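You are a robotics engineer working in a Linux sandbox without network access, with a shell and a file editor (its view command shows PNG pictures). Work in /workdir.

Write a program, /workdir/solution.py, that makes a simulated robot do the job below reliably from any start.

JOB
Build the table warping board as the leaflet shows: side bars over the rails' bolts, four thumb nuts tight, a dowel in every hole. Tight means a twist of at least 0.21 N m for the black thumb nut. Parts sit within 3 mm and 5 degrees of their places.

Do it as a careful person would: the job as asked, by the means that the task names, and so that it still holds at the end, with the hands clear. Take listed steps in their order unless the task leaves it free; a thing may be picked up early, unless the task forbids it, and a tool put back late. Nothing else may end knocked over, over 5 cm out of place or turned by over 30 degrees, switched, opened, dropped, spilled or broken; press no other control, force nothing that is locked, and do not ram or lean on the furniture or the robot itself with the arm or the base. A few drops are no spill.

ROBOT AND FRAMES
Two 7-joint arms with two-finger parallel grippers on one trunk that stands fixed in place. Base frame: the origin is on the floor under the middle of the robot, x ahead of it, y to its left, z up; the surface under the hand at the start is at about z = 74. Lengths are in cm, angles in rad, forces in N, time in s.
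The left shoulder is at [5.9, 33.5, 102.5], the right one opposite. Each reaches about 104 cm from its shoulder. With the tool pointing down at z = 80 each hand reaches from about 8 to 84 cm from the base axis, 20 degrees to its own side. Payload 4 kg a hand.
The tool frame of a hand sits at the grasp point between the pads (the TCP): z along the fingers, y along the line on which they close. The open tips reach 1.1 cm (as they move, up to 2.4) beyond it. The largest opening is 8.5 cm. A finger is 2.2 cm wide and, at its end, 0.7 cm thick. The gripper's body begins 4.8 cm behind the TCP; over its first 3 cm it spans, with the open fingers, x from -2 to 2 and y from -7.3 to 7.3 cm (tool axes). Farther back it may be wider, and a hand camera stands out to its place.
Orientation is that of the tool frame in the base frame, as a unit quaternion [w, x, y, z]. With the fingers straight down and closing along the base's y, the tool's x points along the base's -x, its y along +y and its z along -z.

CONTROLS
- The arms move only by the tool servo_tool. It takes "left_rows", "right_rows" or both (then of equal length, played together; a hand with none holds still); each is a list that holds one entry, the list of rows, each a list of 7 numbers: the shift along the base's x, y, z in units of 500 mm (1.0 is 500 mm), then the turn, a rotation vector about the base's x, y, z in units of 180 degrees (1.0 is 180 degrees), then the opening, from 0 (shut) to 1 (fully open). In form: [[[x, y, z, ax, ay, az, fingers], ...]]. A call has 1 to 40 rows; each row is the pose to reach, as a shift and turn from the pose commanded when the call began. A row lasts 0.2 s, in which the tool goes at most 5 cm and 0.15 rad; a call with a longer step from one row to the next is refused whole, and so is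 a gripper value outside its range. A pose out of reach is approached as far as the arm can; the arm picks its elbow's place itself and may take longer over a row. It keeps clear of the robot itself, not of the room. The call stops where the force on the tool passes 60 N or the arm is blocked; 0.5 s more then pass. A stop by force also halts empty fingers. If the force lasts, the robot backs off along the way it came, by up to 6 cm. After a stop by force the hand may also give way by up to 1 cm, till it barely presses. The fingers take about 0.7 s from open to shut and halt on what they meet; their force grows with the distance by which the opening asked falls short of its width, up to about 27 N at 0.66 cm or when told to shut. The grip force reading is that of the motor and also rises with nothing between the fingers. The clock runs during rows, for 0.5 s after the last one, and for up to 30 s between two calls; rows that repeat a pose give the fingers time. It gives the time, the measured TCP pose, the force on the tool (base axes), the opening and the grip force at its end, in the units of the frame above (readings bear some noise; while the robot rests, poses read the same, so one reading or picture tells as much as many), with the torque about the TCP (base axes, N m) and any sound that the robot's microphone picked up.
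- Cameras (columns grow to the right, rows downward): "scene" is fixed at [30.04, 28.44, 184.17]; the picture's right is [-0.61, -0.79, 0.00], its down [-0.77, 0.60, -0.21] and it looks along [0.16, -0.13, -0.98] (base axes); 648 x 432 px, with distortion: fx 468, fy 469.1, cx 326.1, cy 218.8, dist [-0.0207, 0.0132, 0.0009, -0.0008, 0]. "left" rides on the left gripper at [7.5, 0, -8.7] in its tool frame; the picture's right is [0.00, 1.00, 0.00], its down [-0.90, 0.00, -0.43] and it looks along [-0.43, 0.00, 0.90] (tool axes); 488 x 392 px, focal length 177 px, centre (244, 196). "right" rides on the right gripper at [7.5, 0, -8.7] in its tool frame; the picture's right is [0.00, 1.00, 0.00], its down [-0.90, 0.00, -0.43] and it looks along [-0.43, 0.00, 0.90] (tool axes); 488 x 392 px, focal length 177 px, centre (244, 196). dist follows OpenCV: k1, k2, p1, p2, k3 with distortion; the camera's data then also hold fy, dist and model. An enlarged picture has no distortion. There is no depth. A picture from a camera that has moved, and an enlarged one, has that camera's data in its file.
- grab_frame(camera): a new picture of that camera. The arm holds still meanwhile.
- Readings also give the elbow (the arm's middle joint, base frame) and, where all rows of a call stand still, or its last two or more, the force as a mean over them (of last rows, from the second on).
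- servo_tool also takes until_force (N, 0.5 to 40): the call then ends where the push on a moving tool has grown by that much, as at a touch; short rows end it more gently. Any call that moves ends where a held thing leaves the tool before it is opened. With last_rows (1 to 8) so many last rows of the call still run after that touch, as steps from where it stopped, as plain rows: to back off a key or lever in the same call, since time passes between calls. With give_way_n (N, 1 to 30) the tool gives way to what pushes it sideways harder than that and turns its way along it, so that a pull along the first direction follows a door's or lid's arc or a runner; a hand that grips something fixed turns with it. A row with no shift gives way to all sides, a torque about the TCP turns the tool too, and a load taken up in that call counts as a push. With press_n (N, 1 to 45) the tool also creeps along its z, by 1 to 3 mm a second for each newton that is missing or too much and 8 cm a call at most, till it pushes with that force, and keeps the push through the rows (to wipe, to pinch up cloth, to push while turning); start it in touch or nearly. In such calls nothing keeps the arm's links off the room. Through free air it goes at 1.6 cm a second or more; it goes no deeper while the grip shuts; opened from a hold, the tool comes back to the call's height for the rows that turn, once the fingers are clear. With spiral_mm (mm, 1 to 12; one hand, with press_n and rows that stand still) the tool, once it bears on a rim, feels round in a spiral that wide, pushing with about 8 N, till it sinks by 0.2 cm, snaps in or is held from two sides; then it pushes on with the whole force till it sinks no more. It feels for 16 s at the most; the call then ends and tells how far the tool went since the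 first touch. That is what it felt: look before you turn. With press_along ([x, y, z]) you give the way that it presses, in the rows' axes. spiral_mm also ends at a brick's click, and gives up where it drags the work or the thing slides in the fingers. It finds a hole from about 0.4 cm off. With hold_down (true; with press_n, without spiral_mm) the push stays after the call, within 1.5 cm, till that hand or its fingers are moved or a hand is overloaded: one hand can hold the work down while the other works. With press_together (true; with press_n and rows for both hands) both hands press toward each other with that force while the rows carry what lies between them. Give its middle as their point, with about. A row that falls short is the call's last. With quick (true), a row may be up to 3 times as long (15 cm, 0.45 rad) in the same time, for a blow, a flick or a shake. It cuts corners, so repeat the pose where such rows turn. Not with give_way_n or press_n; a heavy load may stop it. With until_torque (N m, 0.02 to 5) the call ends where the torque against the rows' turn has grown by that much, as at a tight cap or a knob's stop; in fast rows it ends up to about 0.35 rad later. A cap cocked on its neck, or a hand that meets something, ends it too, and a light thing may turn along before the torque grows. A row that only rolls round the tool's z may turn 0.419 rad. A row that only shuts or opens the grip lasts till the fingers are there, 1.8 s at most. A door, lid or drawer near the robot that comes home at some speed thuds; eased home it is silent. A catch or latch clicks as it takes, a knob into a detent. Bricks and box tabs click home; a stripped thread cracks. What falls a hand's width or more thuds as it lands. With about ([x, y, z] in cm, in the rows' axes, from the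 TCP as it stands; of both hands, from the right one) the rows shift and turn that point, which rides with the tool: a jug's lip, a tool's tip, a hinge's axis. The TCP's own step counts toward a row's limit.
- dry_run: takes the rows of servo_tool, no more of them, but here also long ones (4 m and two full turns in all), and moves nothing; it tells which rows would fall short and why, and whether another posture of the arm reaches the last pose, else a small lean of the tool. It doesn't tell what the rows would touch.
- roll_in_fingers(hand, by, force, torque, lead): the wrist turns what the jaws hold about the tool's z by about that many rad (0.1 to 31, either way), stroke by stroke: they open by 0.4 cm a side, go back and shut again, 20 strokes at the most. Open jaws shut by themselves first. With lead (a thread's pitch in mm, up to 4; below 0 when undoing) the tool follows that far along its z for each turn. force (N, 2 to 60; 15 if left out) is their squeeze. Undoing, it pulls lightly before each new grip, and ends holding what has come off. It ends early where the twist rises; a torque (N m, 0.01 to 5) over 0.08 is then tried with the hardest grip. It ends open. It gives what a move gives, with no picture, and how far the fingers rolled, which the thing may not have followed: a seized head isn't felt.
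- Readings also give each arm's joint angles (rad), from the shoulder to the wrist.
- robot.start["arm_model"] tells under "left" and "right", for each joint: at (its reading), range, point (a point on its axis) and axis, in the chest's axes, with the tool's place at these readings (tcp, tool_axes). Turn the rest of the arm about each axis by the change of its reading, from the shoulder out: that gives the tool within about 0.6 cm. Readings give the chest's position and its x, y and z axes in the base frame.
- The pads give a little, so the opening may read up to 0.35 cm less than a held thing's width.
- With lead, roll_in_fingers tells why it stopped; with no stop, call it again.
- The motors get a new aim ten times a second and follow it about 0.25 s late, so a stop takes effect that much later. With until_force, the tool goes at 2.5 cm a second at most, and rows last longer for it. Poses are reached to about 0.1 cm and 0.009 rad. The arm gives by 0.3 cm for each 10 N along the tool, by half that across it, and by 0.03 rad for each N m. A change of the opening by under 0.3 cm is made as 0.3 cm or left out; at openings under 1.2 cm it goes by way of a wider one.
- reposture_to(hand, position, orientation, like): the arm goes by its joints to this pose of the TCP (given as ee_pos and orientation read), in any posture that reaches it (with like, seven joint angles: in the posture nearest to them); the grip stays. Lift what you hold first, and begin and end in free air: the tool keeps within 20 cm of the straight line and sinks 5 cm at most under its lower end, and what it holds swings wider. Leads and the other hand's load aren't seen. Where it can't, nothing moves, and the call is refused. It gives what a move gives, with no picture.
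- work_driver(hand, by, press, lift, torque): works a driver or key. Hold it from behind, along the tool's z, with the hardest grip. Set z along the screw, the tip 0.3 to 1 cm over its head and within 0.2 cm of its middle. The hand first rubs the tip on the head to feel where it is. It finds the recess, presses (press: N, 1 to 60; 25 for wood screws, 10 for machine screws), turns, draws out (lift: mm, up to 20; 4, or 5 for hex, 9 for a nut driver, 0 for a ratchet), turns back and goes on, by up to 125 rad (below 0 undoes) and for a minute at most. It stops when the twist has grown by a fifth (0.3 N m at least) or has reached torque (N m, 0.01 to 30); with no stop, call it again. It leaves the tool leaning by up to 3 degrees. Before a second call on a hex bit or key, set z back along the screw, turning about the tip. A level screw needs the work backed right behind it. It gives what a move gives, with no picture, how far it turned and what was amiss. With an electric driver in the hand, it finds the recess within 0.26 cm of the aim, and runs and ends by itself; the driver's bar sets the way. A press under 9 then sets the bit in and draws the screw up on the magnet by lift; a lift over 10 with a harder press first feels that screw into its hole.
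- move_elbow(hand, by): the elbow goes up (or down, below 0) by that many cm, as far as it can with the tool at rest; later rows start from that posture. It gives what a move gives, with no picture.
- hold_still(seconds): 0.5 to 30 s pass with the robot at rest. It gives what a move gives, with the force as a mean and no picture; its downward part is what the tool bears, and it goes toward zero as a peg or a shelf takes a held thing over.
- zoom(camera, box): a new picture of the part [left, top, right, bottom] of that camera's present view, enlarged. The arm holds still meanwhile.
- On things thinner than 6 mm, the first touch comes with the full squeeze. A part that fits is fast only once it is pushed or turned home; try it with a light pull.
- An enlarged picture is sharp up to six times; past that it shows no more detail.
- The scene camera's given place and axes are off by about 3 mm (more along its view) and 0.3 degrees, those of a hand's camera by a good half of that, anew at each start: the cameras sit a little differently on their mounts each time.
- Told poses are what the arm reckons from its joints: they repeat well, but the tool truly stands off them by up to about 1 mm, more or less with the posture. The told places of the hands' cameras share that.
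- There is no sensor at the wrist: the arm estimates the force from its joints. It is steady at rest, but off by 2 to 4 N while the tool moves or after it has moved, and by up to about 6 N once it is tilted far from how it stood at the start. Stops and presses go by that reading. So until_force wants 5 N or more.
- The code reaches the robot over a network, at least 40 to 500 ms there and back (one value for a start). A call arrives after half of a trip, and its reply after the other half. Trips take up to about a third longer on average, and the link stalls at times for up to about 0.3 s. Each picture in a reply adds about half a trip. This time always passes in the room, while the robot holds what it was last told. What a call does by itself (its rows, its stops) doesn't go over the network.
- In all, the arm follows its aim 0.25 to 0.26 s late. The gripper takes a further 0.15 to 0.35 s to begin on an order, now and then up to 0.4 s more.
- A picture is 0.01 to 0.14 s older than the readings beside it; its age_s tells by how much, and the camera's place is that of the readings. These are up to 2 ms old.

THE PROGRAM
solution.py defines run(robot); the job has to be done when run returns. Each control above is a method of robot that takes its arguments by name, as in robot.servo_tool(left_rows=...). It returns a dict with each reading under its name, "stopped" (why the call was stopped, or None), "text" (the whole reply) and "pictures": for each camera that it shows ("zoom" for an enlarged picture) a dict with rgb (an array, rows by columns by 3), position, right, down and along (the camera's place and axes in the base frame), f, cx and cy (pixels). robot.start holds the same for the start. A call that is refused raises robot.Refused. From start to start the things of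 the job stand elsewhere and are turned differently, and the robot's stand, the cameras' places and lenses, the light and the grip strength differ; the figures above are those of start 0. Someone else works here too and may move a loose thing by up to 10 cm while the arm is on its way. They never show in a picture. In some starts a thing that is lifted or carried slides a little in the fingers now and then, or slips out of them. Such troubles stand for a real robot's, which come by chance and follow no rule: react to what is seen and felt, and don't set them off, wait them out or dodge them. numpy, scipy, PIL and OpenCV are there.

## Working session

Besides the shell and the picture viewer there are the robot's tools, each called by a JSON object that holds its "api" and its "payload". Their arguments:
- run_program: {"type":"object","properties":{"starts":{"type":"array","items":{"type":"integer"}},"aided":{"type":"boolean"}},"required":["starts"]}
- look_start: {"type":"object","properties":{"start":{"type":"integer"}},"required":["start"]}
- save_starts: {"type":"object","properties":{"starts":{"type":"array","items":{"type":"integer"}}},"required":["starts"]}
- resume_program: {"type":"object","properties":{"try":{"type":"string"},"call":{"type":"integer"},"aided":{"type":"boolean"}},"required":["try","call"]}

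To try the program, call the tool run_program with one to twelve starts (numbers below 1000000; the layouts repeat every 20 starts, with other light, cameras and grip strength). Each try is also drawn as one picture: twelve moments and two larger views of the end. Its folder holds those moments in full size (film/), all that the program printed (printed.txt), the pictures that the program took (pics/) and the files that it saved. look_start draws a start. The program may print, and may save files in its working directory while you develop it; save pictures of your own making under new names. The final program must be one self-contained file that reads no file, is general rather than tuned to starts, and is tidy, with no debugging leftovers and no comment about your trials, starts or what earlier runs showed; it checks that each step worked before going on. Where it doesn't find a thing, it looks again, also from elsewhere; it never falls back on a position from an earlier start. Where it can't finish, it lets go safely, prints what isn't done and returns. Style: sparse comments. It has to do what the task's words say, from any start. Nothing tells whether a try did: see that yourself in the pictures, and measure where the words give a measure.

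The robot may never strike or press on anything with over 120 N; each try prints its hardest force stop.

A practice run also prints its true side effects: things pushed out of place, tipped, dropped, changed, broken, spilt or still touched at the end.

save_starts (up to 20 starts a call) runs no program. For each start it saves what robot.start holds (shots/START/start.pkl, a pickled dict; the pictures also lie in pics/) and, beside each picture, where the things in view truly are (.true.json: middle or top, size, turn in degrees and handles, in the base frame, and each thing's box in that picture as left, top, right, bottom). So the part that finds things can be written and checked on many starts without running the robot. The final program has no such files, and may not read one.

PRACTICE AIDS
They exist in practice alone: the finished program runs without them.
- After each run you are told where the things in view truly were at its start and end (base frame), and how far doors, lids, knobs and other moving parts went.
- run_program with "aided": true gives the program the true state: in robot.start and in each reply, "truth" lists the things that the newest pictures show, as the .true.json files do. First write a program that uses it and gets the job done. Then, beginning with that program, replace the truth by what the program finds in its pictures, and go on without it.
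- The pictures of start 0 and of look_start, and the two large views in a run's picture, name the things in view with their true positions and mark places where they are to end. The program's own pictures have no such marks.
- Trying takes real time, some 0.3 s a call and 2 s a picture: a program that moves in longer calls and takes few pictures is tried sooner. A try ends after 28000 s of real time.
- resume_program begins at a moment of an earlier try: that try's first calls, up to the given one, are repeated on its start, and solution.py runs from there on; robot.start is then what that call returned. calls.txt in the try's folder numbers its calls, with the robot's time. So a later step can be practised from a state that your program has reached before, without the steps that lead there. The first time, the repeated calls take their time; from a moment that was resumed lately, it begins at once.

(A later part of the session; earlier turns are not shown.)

{"api": "run_program", "payload": {"starts": [401,406,409,412], "aided": true}}

```text
start 401: the program crashed; ended at 3308 s after 1700 calls; force stops 0; side effects: fair towel was pushed out of place; picture: runs/051_start401/film.png
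truly, at the start (base frame, cm): head rail middle [49.5, 9.5, 75.7], turned -102.0 degrees; foot rail middle [40.9, 36.2, 76.3], turned 3.0 degrees; side bar middle [40.6, 43.2, 75.8], turned -87.0 degrees; side bar middle [46.4, 51.6, 75.8], turned 84.0 degrees; birch dowel middle [39.5, -15.7, 80.3], turned -90.0 degrees; birch dowel middle [39.5, -20.2, 80.3], turned -90.0 degrees; birch dowel middle [39.5, -24.7, 80.3], turned -90.0 degrees; birch dowel middle [39.5, -29.2, 80.3], turned -90.0 degrees; birch dowel middle [44.0, -15.7, 80.3], turned -90.0 degrees; birch dowel middle [44.0, -20.2, 80.3], turned -90.0 degrees; birch dowel middle [44.0, -24.7, 80.3], turned -90.0 degrees; birch dowel middle [44.0, -29.2, 80.3], turned -90.0 degrees; birch dowel middle [48.5, -15.7, 80.3], turned -90.0 degrees; birch dowel middle [48.5, -20.2, 80.3], turned -90.0 degrees; birch dowel middle [48.5, -24.7, 80.3], turned -90.0 degrees; birch dowel middle [48.5, -29.2, 80.3], turned -90.0 degrees
truly, at the end (base frame, cm): head rail middle [49.2, 9.6, 75.7], turned -90.0 degrees; foot rail middle [25.3, 9.7, 75.7], turned -90.0 degrees; side bar middle [37.3, -6.3, 75.2], turned -90.0 degrees; side bar middle [37.3, 25.7, 75.2], turned 90.0 degrees; birch dowel middle [25.3, 1.6, 80.1], turned -50.0 degrees; birch dowel middle [35.0, -6.3, 80.1], turned -54.0 degrees; birch dowel middle [43.9, -24.2, 80.3], turned -91.0 degrees; birch dowel middle [30.6, -6.4, 80.1], turned -50.0 degrees; birch dowel middle [39.5, -6.3, 80.1], turned -58.0 degrees; black thumb nut middle [25.2, -6.3, 77.1], turned -95.0 degrees; black thumb nut middle [49.2, -6.4, 77.1], turned 108.0 degrees; dowel rack middle [38.0, -22.5, 75.2], turned -90.0 degrees; blue towel middle [36.0, 60.5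, 76.6], its own corners [[34.3, 63.4, 74.1], [45.5, 56.3, 74.1], [36.5, 58.7, 74.3], [30.1, 60.3, 76.4]], 18% lying open; rail board middle [40.6, 43.2, 74.3], turned -87.0 degrees
call cap

start 406: the program ran to its end; ended at 2177 s after 991 calls; force stops 0; side effects: none; picture: runs/051_start406/film.png
truly, at the start (base frame, cm): head rail middle [54.9, 7.1, 75.7], turned -84.0 degrees; foot rail middle [45.8, 36.0, 76.3], turned 2.0 degrees; side bar middle [45.5, 43.1, 75.8], turned -88.0 degrees; side bar middle [45.3, 50.1, 75.8], turned -88.0 degrees; birch dowel middle [44.5, -15.7, 80.3], turned -90.0 degrees; birch dowel middle [44.5, -20.2, 80.3], turned -90.0 degrees; birch dowel middle [44.5, -24.7, 80.3], turned -90.0 degrees; birch dowel middle [44.5, -29.2, 80.3], turned -90.0 degrees; birch dowel middle [49.0, -15.7, 80.3], turned -90.0 degrees; birch dowel middle [49.0, -20.2, 80.3], turned -90.0 degrees; birch dowel middle [49.0, -24.7, 80.3], turned -90.0 degrees; birch dowel middle [49.0, -29.2, 80.3], turned -90.0 degrees; birch dowel middle [53.5, -15.7, 80.3], turned -90.0 degrees; birch dowel middle [53.5, -20.2, 80.3], turned -90.0 degrees; birch dowel middle [53.5, -24.7, 80.3], turned -90.0 degrees; birch dowel middle [53.5, -29.2, 80.3], turned -90.0 degrees
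truly, at the end (base frame, cm): head rail middle [55.1, 10.1, 75.7], turned -89.0 degrees; foot rail middle [31.2, 9.8, 75.7], turned -90.0 degrees; side bar middle [43.3, -6.0, 75.2], turned -89.0 degrees; side bar middle [43.0, 26.0, 75.2], turned -89.0 degrees; birch dowel middle [55.1, 10.1, 80.1], turned -73.0 degrees; birch dowel middle [31.2, 1.7, 80.1], turned -51.0 degrees; birch dowel middle [36.7, -6.1, 80.1], turned -61.0 degrees; birch dowel middle [41.1, -6.1, 80.1], turned -59.0 degrees; birch dowel middle [55.1, 15.1, 80.1], turned -67.0 degrees; birch dowel middle [45.5, -6.0, 80.1], turned -61.0 degrees; birch dowel middle [55.0, 20.1, 80.1], turned -60.0 degrees; birch dowel middle [49.6, 26.1, 80.1], turned -47.0 degrees; birch dowel middle [49.9, -5.9, 80.1], turned -64.0 degrees; black thumb nut middle [54.9, 26.1, 77.1], turned -150.0 degrees; black thumb nut middle [31.3, -6.2, 77.1], turned -53.0 degrees; black thumb nut middle [31.1, 25.8, 77.1], turned -69.0 degrees

start 409: the program ran to its end; ended at 1970 s after 802 calls; force stops 0; side effects: none; picture: runs/051_start409/film.png
truly, at the start (base frame, cm): head rail middle [59.5, 11.0, 75.7], turned -115.0 degrees; foot rail middle [48.0, 41.3, 76.3], turned -3.0 degrees; side bar middle [48.3, 48.3, 75.8], turned -93.0 degrees; side bar middle [48.7, 55.3, 75.8], turned -93.0 degrees; birch dowel middle [49.5, -10.7, 80.3], turned -90.0 degrees; birch dowel middle [49.5, -15.2, 80.3], turned -90.0 degrees; birch dowel middle [49.5, -19.7, 80.3], turned -90.0 degrees; birch dowel middle [49.5, -24.2, 80.3], turned -90.0 degrees; birch dowel middle [54.0, -10.7, 80.3], turned -90.0 degrees; birch dowel middle [54.0, -15.2, 80.3], turned -90.0 degrees; birch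 dowel middle [54.0, -19.7, 80.3], turned -90.0 degrees; birch dowel middle [54.0, -24.2, 80.3], turned -90.0 degrees; birch dowel middle [58.5, -10.7, 80.3], turned -90.0 degrees; birch dowel middle [58.5, -15.2, 80.3], turned -90.0 degrees; birch dowel middle [58.5, -19.7, 80.3], turned -90.0 degrees; birch dowel middle [58.5, -24.2, 80.3], turned -90.0 degrees
truly, at the end (base frame, cm): head rail middle [59.6, 15.0, 75.7], turned -90.0 degrees; foot rail middle [35.7, 15.0, 75.7], turned -90.0 degrees; side bar middle [47.6, -1.0, 75.2], turned -90.0 degrees; side bar middle [47.7, 31.0, 75.2], turned -90.0 degrees; birch dowel middle [59.6, 15.0, 80.1], turned -64.0 degrees; birch dowel middle [35.6, 7.0, 80.1], turned -59.0 degrees; birch dowel middle [49.9, 31.0, 80.1], turned -41.0 degrees; birch dowel middle [49.8, -1.0, 80.1], turned -65.0 degrees; birch dowel middle [59.6, 20.0, 80.1], turned -62.0 degrees; birch dowel middle [54.3, 31.0, 80.1], turned -47.0 degrees; birch dowel middle [41.1, 31.0, 80.1], turned -44.0 degrees; birch dowel middle [45.4, -1.0, 80.1], turned -61.0 degrees; birch dowel middle [59.6, 25.0, 80.1], turned -60.0 degrees; birch dowel middle [45.5, 31.0, 80.1], turned -51.0 degrees; birch dowel middle [54.2, -1.0, 80.1], turned -71.0 degrees; birch dowel middle [40.9, -1.0, 80.1], turned -57.0 degrees

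start 412: the program ran to its end; ended at 1878 s after 751 calls; force stops 0; side effects: none; picture: runs/051_start412/film.png
truly, at the start (base frame, cm): head rail middle [55.4, 12.7, 75.7], turned -94.0 degrees; foot rail middle [43.3, 37.2, 76.3], turned -4.0 degrees; side bar middle [43.8, 44.2, 75.8], turned -94.0 degrees; side bar middle [44.3, 51.1, 75.8], turned -94.0 degrees; birch dowel middle [46.0, -14.9, 80.3], turned -90.0 degrees; birch dowel middle [46.0, -19.4, 80.3], turned -90.0 degrees; birch dowel middle [46.0, -23.9, 80.3], turned -90.0 degrees; birch dowel middle [46.0, -28.4, 80.3], turned -90.0 degrees; birch dowel middle [50.5, -14.9, 80.3], turned -90.0 degrees; birch dowel middle [50.5, -19.4, 80.3], turned -90.0 degrees; birch dowel middle [50.5, -23.9, 80.3], turned -90.0 degrees; birch dowel middle [50.5, -28.4, 80.3], turned -90.0 degrees; birch dowel middle [55.0, -15.0, 80.3], turned -90.0 degrees; birch dowel middle [55.0, -19.5, 80.3], turned -90.0 degrees; birch dowel middle [55.0, -24.0, 80.3], turned -90.0 degrees; birch dowel middle [55.0, -28.5, 80.3], turned -90.0 degrees
truly, at the end (base frame, cm): head rail middle [55.5, 10.6, 75.7], turned -91.0 degrees; foot rail middle [31.5, 10.7, 75.7], turned -91.0 degrees; side bar middle [43.3, -5.3, 75.2], turned -90.0 degrees; side bar middle [43.7, 26.6, 75.2], turned -90.0 degrees; birch dowel middle [55.5, 10.5, 80.1], turned -74.0 degrees; birch dowel middle [31.4, 2.6, 80.1], turned -54.0 degrees; birch dowel middle [41.5, 26.6, 80.1], turned -44.0 degrees; birch dowel middle [45.4, -5.4, 80.1], turned -62.0 degrees; birch dowel middle [55.5, 20.6, 80.1], turned -57.0 degrees; birch dowel middle [50.3, 26.6, 80.1], turned -47.0 degrees; birch dowel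 middle [37.1, 26.6, 80.1], turned -39.0 degrees; birch dowel middle [41.0, -5.4, 80.1], turned -58.0 degrees; birch dowel middle [55.5, 15.6, 80.1], turned -66.0 degrees; birch dowel middle [45.9, 26.6, 80.1], turned -50.0 degrees; birch dowel middle [49.8, -5.4, 80.1], turned -68.0 degrees; birch dowel middle [36.6, -5.3, 80.1], turned -55.0 degrees
```

```bash
cd /workdir; for s in 401 406 409 412; do echo "== $s"; C=48 ./ev 051_start$s | cut -c1-1500; done
```

```text
== 401
FORCED MOVE head [1.02 7.09 0.  ];!the head rail has moved;FORCED MOVE foot [5.88 2.66 0.  ];!the foot rail has moved;!the load is not in the fingers;FORCED MOVE left [-6.47 -0.03  0.  ];!the side bar has moved;relay;FORCED MOVE nut [-6.51  5.76  0.  ];!the thumb nut has moved;3 relay;FORCED MOVE nut [2.7  2.27 0.  ];!the thumb nut has moved;2 relay;FORCED MOVE rack [-4.71 -3.3   0.  ];!the dowel is not where it was;FORCED MOVE rack [4.95 0.99 0.  ];3 !the dowel is not where it was;to lie;!the dowel is not in the fingers;FORCED MOVE frame [ 3.17 -3.98  0.  ];!the hole is not where it was;follow 0 [37.22  9.72 73.97] -89.88 0.6952380952;unwound;!the dowel is not where it was;unwound;!the dowel is not where it was;unwound;!the dowel is not where it was;
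== 406
FORCED MOVE head [-3.88  7.04  0.  ];!the head rail has moved;FORCED MOVE right [6.94 2.35 0.  ];!the side bar has moved;FORCED MOVE left [0.62 6.73 0.  ];!the side bar has moved;!the load is not in the fingers;spiral 0.6441276830557854;spiral -0.045872316944212344;relay;FORCED MOVE nut [-2.5  -5.21  0.  ];!the thumb nut has moved;3 relay;FORCED MOVE nut [3.05 0.51 0.  ];!the thumb nut has moved;2 relay;FORCED MOVE rack [-2.22 -5.75  0.  ];!the dowel is not where it was;FORCED MOVE frame [ 5.55 -0.96  0.  ];!the left hand fell short (out of reach);follow 0 [43.28  9.94 74.01] -89.6 0.74523809523;FORCED MOVE rack [ 5.57 -2.14  0.  ];!the dowel is not where it was;!a hole has lost its dowel;to lie;set down -0.05350620114461435;to stand;set down 0.06930490596815275;
== 409
FORCED MOVE head [-6.13  3.38  0.  ];!the head rail has moved;FORCED MOVE left [-0.64  2.53  0.  ];!the side bar has moved;spiral -0.011957709193339383;relay;FORCED MOVE nut [ 8.38 -2.58  0.  ];!the thumb nut has moved;4 relay;unwound;FORCED MOVE frame [-2.61  2.35  0.  ];!the hole is not where it was;FORCED MOVE rack [-5.57  0.64  0.  ];!the dowel is not where it was;FORCED MOVE rack [-7.19 -0.69  0.  ];!the dowel is not where it was;
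== 412
FORCED MOVE head [-6.72  2.34  0.  ];!the head rail has moved;spiral -0.055114636647587645;relay;FORCED MOVE nut [-1.46 -1.89  0.  ];!the thumb nut has moved;3 relay;FORCED MOVE nut [5.09 4.47 0.  ];!the thumb nut has moved;2 relay;FORCED MOVE rack [-1.26 -2.44  0.  ];!the dowel is not where it was;FORCED MOVE rack [-0.82  2.44  0.  ];!the dowel is not where it was;
```

View /workdir/runs/051_start401/film.png

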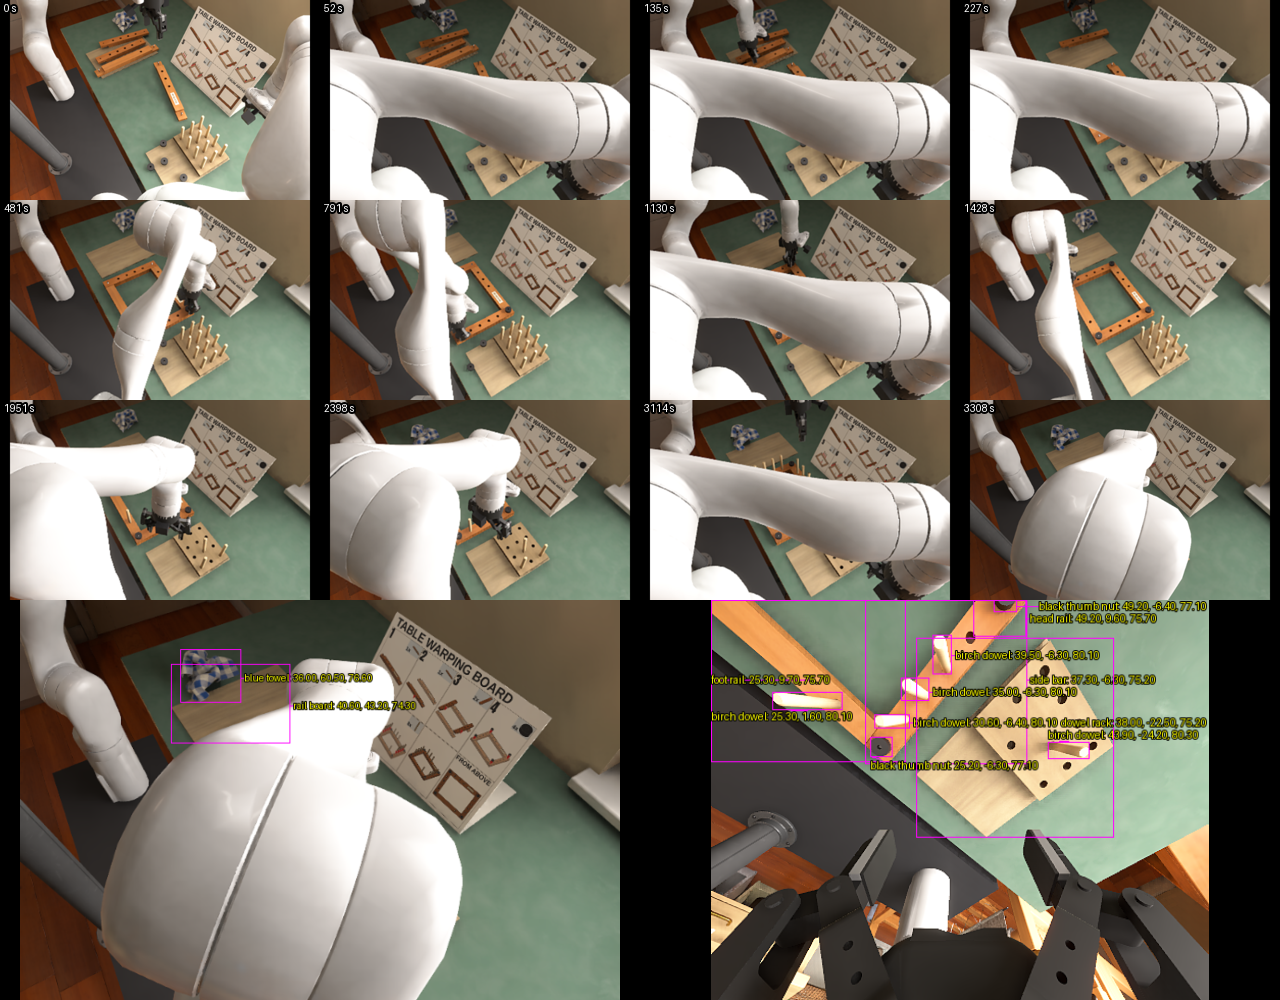

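```bash
cd /workdir && W=130 ./lv 051_start401 | awk '/FORCED MOVE rack/{n++} n>=2' | grep -vE "carry|settled|STATE|dowel down|pushed|in hand|hole \[|follow 1|fallen\? \[\]" | awk '!/tops \[\]/' | head -64 | cut -c1-125
```

```text
167/625: FORCED MOVE rack [4.95 0.99 0.  ]
167/625: DOWEL right [ 49.09 -23.89  85.8 ] [192.41   0.  ] 247.125
168/628: top [-0.6  -0.84  0.  ] 0.88
171/648: top [-0.03 -0.03  0.  ] 0.88
171/648: stands 1 1 [-0.03 -0.03  0.  ]
171/648: DOWEL right [ 44.49 -28.29  85.8 ] [187.56   0.  ] 227.308
172/651: top [-0.51 -0.9   0.  ] 0.75
175/669: top [ 0.   -0.03  0.  ] 0.94
175/669: stands 1 1 [-0.   -0.03 -0.  ]
175/669: DOWEL right [ 53.49 -23.69  85.8 ] [191.53   0.  ] 222.717
176/671: top [ 0.21 -0.03  0.  ] 0.27
176/671: TROUBLE the dowel is not where it was
180/679: top [0.03 0.06 0.  ] 0.21
180/679: top [-0.33 -0.9   0.  ] 0.1
180/679: top [0.87 0.15 0.  ] 0.23
180/679: stands 0 3 []
183/685: tops [0.73 0.66 0.65]
183/685: rack 3 [[39.6, -29.4], [43.8, -23.8], [48.6, -29.4]]
183/685: DOWEL right [ 43.79 -23.77  85.8 ] [194.24   0.  ] 222.764
184/687: top [-0.06  0.24  0.  ] 0.43
184/687: TROUBLE the dowel is not where it was
188/695: top [-0.03  0.09  0.  ] 0.21
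188/695: top [-0.54 -0.9   0.  ] 0.13
188/695: top [0.9  0.15 0.  ] 0.22
188/695: stands 0 3 []
191/701: tops [0.72 0.67 0.63]
191/701: rack 3 [[39.6, -29.4], [43.8, -23.6], [48.6, -29.2]]
191/701: DOWEL right [ 43.79 -23.57  85.8 ] [194.52   0.  ] 222.689
192/703: top [-0.06  0.06  0.  ] 0.49
192/703: TROUBLE the dowel is not where it was
196/711: top [-0.03  0.18  0.  ] 0.2
196/711: top [ 0.12 -0.9   0.  ] 0.1
196/711: top [-0.06  0.03  0.  ] 0.22
196/711: stands 0 3 []
199/717: tops [0.72 0.66 0.64]
199/717: rack 3 [[39.6, -29.4], [43.8, -23.8], [48.6, -29.4]]
202/723: tops [0.61 0.37]
205/729: fallen? [np.float32(0.43), np.float32(0.15), np.float32(0.14), np.float32(0.07)]
208/735: fallen [30.65 -6.4  85.73] [30.07 -5.36 74.8 ] [0.3  1.   0.21]
211/741: fallen [ 37.7 -30.8  75. ] [ 39.6  -29.18  85.72] [0.1  0.63 1.  ]
214/747: fallen? [np.float32(0.18), np.float32(0.14), np.float32(0.08), np.float32(0.04)]
217/753: fallen [35.87 -9.7  85.3 ] [30.53 -6.36 76.27] [0.   0.29 0.49]
220/759: fallen [29.74 -5.72 74.93] [33.77 -8.32 84.83] [0.07 0.24 0.  ]
223/765: fallen? [np.float32(0.06), np.float32(0.05), np.float32(0.03), np.float32(0.03)]
226/771: fallen? [np.float32(0.02), np.float32(0.02), np.float32(0.02), np.float32(0.01)]
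229/777: fallen? [np.float32(0.11), np.float32(0.08), np.float32(0.07), np.float32(0.07)]
232/784: fallen? [np.float32(0.07), np.float32(0.06), np.float32(0.03), np.float32(0.03)]
235/790: fallen? [np.float32(0.3), np.float32(0.13), np.float32(0.06), np.float32(0.04)]
238/796: fallen [39.46 25.64 85.63] [39.68 25.88 74.63] [0.37 1.   0.3 ]
241/802: fallen [35.12 25.6  85.55] [33.77 27.61 74.82] [0.   1.   0.02]
244/808: fallen? [np.float32(0.07), np.float32(0.05), np.float32(0.04), np.float32(0.04)]
247/814: fallen? [np.float32(0.29), np.float32(0.26), np.float32(0.26), np.float32(0.22)]
250/820: fallen [50.   57.08 86.17] [50.94 62.31 76.54] [0.3  0.47 0.66]
253/826: fallen [53.88 58.96 84.35] [52.95 64.18 74.71] [0.42 0.27 0.49]
256/832: fallen? [np.float32(0.24), np.float32(0.18), np.float32(0.15), np.float32(0.15)]
259/838: fallen [52.56 63.26 81.36] [49.25 71.77 75.23] [0.03 0.89 0.85]
262/844: fallen [55.48 59.25 85.11] [52.42 63.53 75.45] [0.22 0.3  0.67]
265/850: fallen? [np.float32(0.08), np.float32(0.04), np.float32(0.01), np.float32(0.01)]
268/856: fallen? [np.float32(0.33), np.float32(0.17), np.float32(0.13), np.float32(0.13)]
271/862: fallen [52.41 63.45 84.32] [48.62 67.93 75.02] [0.47 0.64 0.82]
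274/868: fallen [50.56 61.14 77.04] [53.15 65.01 87.01] [0.55 0.97 0.91]
277/874: fallen [50.62 61.21 77.78] [53.19 64.94 87.81] [0.64 0.97 0.81]
277/874: to lie left 2.8 [51.58 62.6  81.22  4.11  0.3   0.  ] [36.42 11.22 74.44  2.07 -0.85  0.  ]
278/876: lies [-0.18  0.09  0.1 ] [-0.16  0.07  0.1 ] [0.84 0.48 0.47]
```

```bash
cd /workdir && wc -l src/*.py && cat build.sh
```

```text
   393 src/a_core.py
   160 src/a_image.py
   231 src/b_beams.py
    32 src/c_calib.py
   117 src/d_nuts.py
   154 src/e_dowels.py
   143 src/f_plan.py
   244 src/g_bench.py
   151 src/h_frame.py
   336 src/i_nuts.py
   327 src/j_dowels.py
    18 src/k_run.py
    57 src/z_debug.py
  2363 total
#!/bin/bash
# ./build.sh            final program (log lines stripped);  ./build.sh debug [extra.py]
cd /workdir
if [ -n "$1" ]; then
  cat src/[a-y]_*.py src/z_debug.py $2 > solution.py
else
  cat src/[a-y]_*.py | grep -v '^ *log(' > solution.py
fi
python3 -c "import ast;ast.parse(open('solution.py').read())"
```

```bash
cd /workdir && cat src/e_dowels.py
```

```text
# A dowel is given by its two ends; the second is the one that is gripped, GRASP_DEPTH in from it.
DOWEL_LENGTH, DOWEL_RADIUS, GRASP_DEPTH, HOLE_DEPTH, RACK_FOOT = 11.0, 0.6, 1.5, 1.8, 0.8
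DOWEL_COUNT, DOWEL_WEIGHTS = 12, np.array([0.5, 0.25, 0.25])
DOWEL_ENDS = np.array([GRASP_DEPTH - DOWEL_LENGTH, GRASP_DEPTH])[:, None] * UP
DOWEL_SKIN = np.vstack([radius * circle(36) + (GRASP_DEPTH - depth) * UP for radius, depth in (
    (0.46, DOWEL_LENGTH), (DOWEL_RADIUS, DOWEL_LENGTH - 0.3), (DOWEL_RADIUS, 0.3), (0.46, 0))])


def dowel_pose(ends, across):
    """The pose at a dowel's grasp point, with z toward the gripped end and y across."""
    axis = normalised(ends[1] - ends[0])
    side = normalised(np.cross(across, axis))
    return Pose(ends[1] - GRASP_DEPTH * axis, np.c_[side, np.cross(axis, side), axis])


def upright(tops, length=DOWEL_LENGTH - HOLE_DEPTH):
    """The ends of standing dowels, as far as they are out of their holes."""
    return np.asarray(tops)[..., None, :] - [length * UP, 0 * UP]


def dowel_marks(view):
    """A lightness in which dowels stand out from what they lie on, and where the hue suits them."""
    rgb = blurred(view.rgb, max(view.f / 700, 0.6))
    hue = (redness(rgb) > -0.05) & (redness(rgb) < 0.38) & (greenness(rgb) < 0.28)
    return np.dstack([np.log(rgb @ [0.4, 0.2, 0.4] + 6), hue]).astype(np.float32)


def dowel_match(view, ends, gap):
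    """For dowels between these ends (n x 2 x 3), how clearly their sides and each of their ends show (up to 1)."""
    marks = dowel_marks(view)

    def contrast(points, ways):
        inner, outer = (pick_pixels(marks, view.project(points + side * ways).reshape(len(ends), -1, 2))
                        .reshape(*points.shape[:-1], 2) for side in (-gap, gap))
        return np.clip((inner[..., 0] - outer[..., 0]) / 0.15, -0.3, 1) * inner[..., 1]

    axes, sights = normalised(ends - ends[:, ::-1]), normalised(ends - view.origin)
    across = normalised(np.cross(axes[:, :1], sights[:, :1]))
    spine = np.linspace(ends[:, 0], ends[:, 1], 14, axis=1)[:, 1:-1]
    sides = np.minimum(*(contrast(spine + DOWEL_RADIUS * way, way) for way in (across, -across)))
    slant = np.sum(axes * sights, -1, keepdims=True)
    along, slant, across = normalised(axes - slant * sights)[:, :, None], np.abs(slant)[..., None], across[:, None]
    cos, sin = (wave(np.linspace(-1, 1, 7))[:, None] for wave in (np.cos, np.sin))
    rims = ends[:, :, None] + 0.48 * (cos * slant * along + sin * across)
    return np.c_[sides.mean(1), contrast(rims, normalised(cos * along + sin * slant * across)).mean(2)]


def dowel_scores(views, ends, gap):
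    chunks = np.array_split(ends, len(ends) // 8000 + 1)
    return np.vstack([np.mean([dowel_match(view, chunk, gap) for view in views], 0) for chunk in chunks])


def fit_dowel(views, ends, shift, tilt, across=(0.6, 0.8, 0)):
    """Finds a dowel near these ends, given how far off its grasp point and its lean may be (y lies across).

    Also tells how clearly its sides and ends show."""
    start, freedom = dowel_pose(ends, across), np.r_[np.broadcast_to(shift, 3), np.broadcast_to(tilt, 2), 0.001]
    change, draws = np.zeros(6), freedom * np.random.default_rng(0).normal(size=(3000, 6))
    for share, gap in ((1.3, 0.3), (0.6, 0.18), (0.3, 0.1)):
        trials = change + share * draws
        axes = Rotation.from_rotvec(trials[:, 3:]).apply(UP)
        scores = dowel_scores(views, start(trials[:, None, :3] + DOWEL_ENDS[:, 2:] * axes[:, None]), gap)
        change = trials[np.argmax(scores @ DOWEL_WEIGHTS - 0.005 * np.sum((trials / freedom) ** 2, 1))]
    pose, _ = fit_body(views, lambda view, at: outline(view, at(DOWEL_SKIN), 0.4), start, freedom, (0.15, 0.07), change)
    return pose(DOWEL_ENDS), np.maximum(dowel_scores(views, pose(DOWEL_ENDS)[None], 0.25)[0], 0)


def fit_top(view, top):
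    """Where a standing dowel near this point has its top; None if no top shows."""
    face = top + 0.46 * circle(36)
    body = np.vstack([face] + [top + DOWEL_RADIUS * circle(36) - depth * UP for depth in (0.3, 4)])
    points, normals = map(np.vstack, zip(outline(view, face, 0.1), outline(view, body, 0.15)))
    upper = points[:, 2] > top[2] - 3
    shifts = plane_grid(np.zeros(3), 0.9, 0.03).reshape(-1, 1, 3)
    scores = edge_agreement(view, view.project(points[upper] + shifts), normals[upper]).mean(1)
    log("top", shifts[scores.argmax(), 0], scores.max().round(2))
    return top + shifts[scores.argmax(), 0] if scores.max() > 0.55 else None


def fit_held_dowel(view, ends):
    """The ends of a dowel in the fingers, where it may have slid or swung, and how clearly it shows (up to 1)."""
    pose = dowel_pose(ends, view.tool[:, 1])
    for aside, slide, swing in ((0, 1.5, 0.3), (0.1, 0.15, 0.03), (0.03, 0.05, 0.01)):
        counts = (7, 11, 5, 11) if aside else (1, 51, 1, 101)
        spans = [np.linspace(-a, a, n) for a, n in zip((aside, slide, aside / 8, swing), counts)]
        changes = np.array([(0, *change, 0) for change in itertools.product(*spans)])
        face, body = (outline(view, pose(skin), 0.13) for skin in (DOWEL_SKIN[-36:], DOWEL_SKIN))
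        points, normals = map(np.vstack, zip(face, body))
        local, turns = pose.inverse()(points), Rotation.from_rotvec(changes[:, 3:]).as_matrix()
        agreement = edge_agreement(view, view.project(pose(changes[:, None, :3] + local @ turns.transpose(0, 2, 1))),
                                   normals)
        foot, top = local[:, 2] < DOWEL_SKIN[0, 2] + 0.35, local[:, 2] > GRASP_DEPTH - 0.35
        shown = np.stack([agreement[:, part].mean(1) for part in (foot, top, ~foot & ~top)], 1)
        best = np.argmax(shown.sum(1) - 0.1 * np.abs(changes[:, 2]) - np.abs(changes[:, 4]))
        pose = pose.nudged(changes[best])
    return pose(DOWEL_ENDS), shown[best, [0, 2]].min()


def stands_at(views, top):
    """Whether most of the pictures show an upright dowel with its top at this point."""
    seen = [(view, found) for view in views if (found := fit_top(view, top)) is not None]
    log("stands", len(seen), len(views), seen and meeting_point(*zip(*seen)) - top)
    return len(seen) > len(views) / 2 and np.linalg.norm(meeting_point(*zip(*seen)) - top) < 0.75


def spot_standing_dowels(views, centre, half):
    """Tops at the height of the centre on which all the views agree, best first."""
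    step = 0.2
    grid, scores = plane_grid(centre, half, step), []
    for view in views:
        light, hue = np.moveaxis(np.nan_to_num(view.sample(grid, dowel_marks(view))), -1, 0)
        rise = ring_mean(light, 0, 0.4 / step) - np.sort(shifted_round(light, 0.95 / step, 16), 0)[8:11].mean(0)
        body = dowel_scores([view], upright(grid.reshape(-1, 3)), 0.3) @ [0.4, 0.3, 0.3]
        scores.append((np.clip(rise / 0.2, -0.3, 1) * ring_mean(hue, 0, 0.4 / step) + body.reshape(hue.shape)) / 2)
    score = blurred((np.mean(scores, 0) + np.min(scores, 0)) / 2, 0.7)
    cells = peaks(score, 0.33, 19)
    log("tops", score[cells])
    return grid[cells]


def pale_ridges(view, centre, half):
    """Middles and directions of strips as wide as a dowel at the height of the centre, best first."""
    marks, found, ridges = dowel_marks(view), [], []
    for yaw in np.arange(0, PI, 0.08):
        grid = Pose.flat(centre, yaw)(plane_grid(np.zeros(3), half, 0.2))
        light, hue = np.moveaxis(np.nan_to_num(view.sample(grid, marks)), -1, 0)
        ridge = np.clip((light - np.maximum(np.roll(light, 5, 1), np.roll(light, -5, 1))) / 0.2, 0, 1) * hue
        score = blurred(ndimage.uniform_filter1d(ridge, 45, 0), 1.5)
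        cells = peaks(score, 0.25, (41, 7))
        found += [(value, point, yaw) for value, point in zip(score[cells], grid[cells])]
    for _, point, yaw in sorted(found, key=lambda entry: -entry[0]):
        if all(np.any(np.abs(other.inverse()(point)[:2]) > [6, 0.9]) for other in ridges):
            ridges.append(Pose.flat(point, yaw))
    return ridges


def spot_fallen_dowels(views, centre, half):
    """The ends of what looks like dowels that lie or lean around the centre, best first."""
    found, eye = [], views[0].origin
    slide, rise, slope = (values.reshape(-1, 1, 1) for values in np.meshgrid(
        np.arange(-3, 3.1, 0.5), np.arange(-1.2, 6, 0.3), np.arange(-1.2, 1.21, 0.06)))
    for ridge in pale_ridges(views[0], at_height(centre, TABLE + 1.8), half)[:30]:
        way, sight = ridge.axes[:, 0], (eye - ridge.pos) / (eye - ridge.pos)[2]
        axes = np.cos(slope) * way + np.sin(slope) * normalised(sight - sight @ way * way)
        trials = ridge.pos + slide * way + rise * sight + axes * [[-DOWEL_LENGTH / 2], [DOWEL_LENGTH / 2]]
        trials = trials[np.abs(trials[:, :, 2].min(1) - TABLE - 1.9) < 1.7]
        scores = dowel_scores(views, trials, 0.4) @ DOWEL_WEIGHTS
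        if scores.max() > 0.4:
            ends, shown = fit_dowel(views, trials[scores.argmax()], 0.3, 0.04)
            found.append((shown[0] * shown.prod(), ends))
    log("fallen?", sorted([round(score, 2) for score, _ in found])[::-1][:4])
    return [ends for score, ends in sorted(found, key=lambda entry: -entry[0]) if score > 0.12]
```

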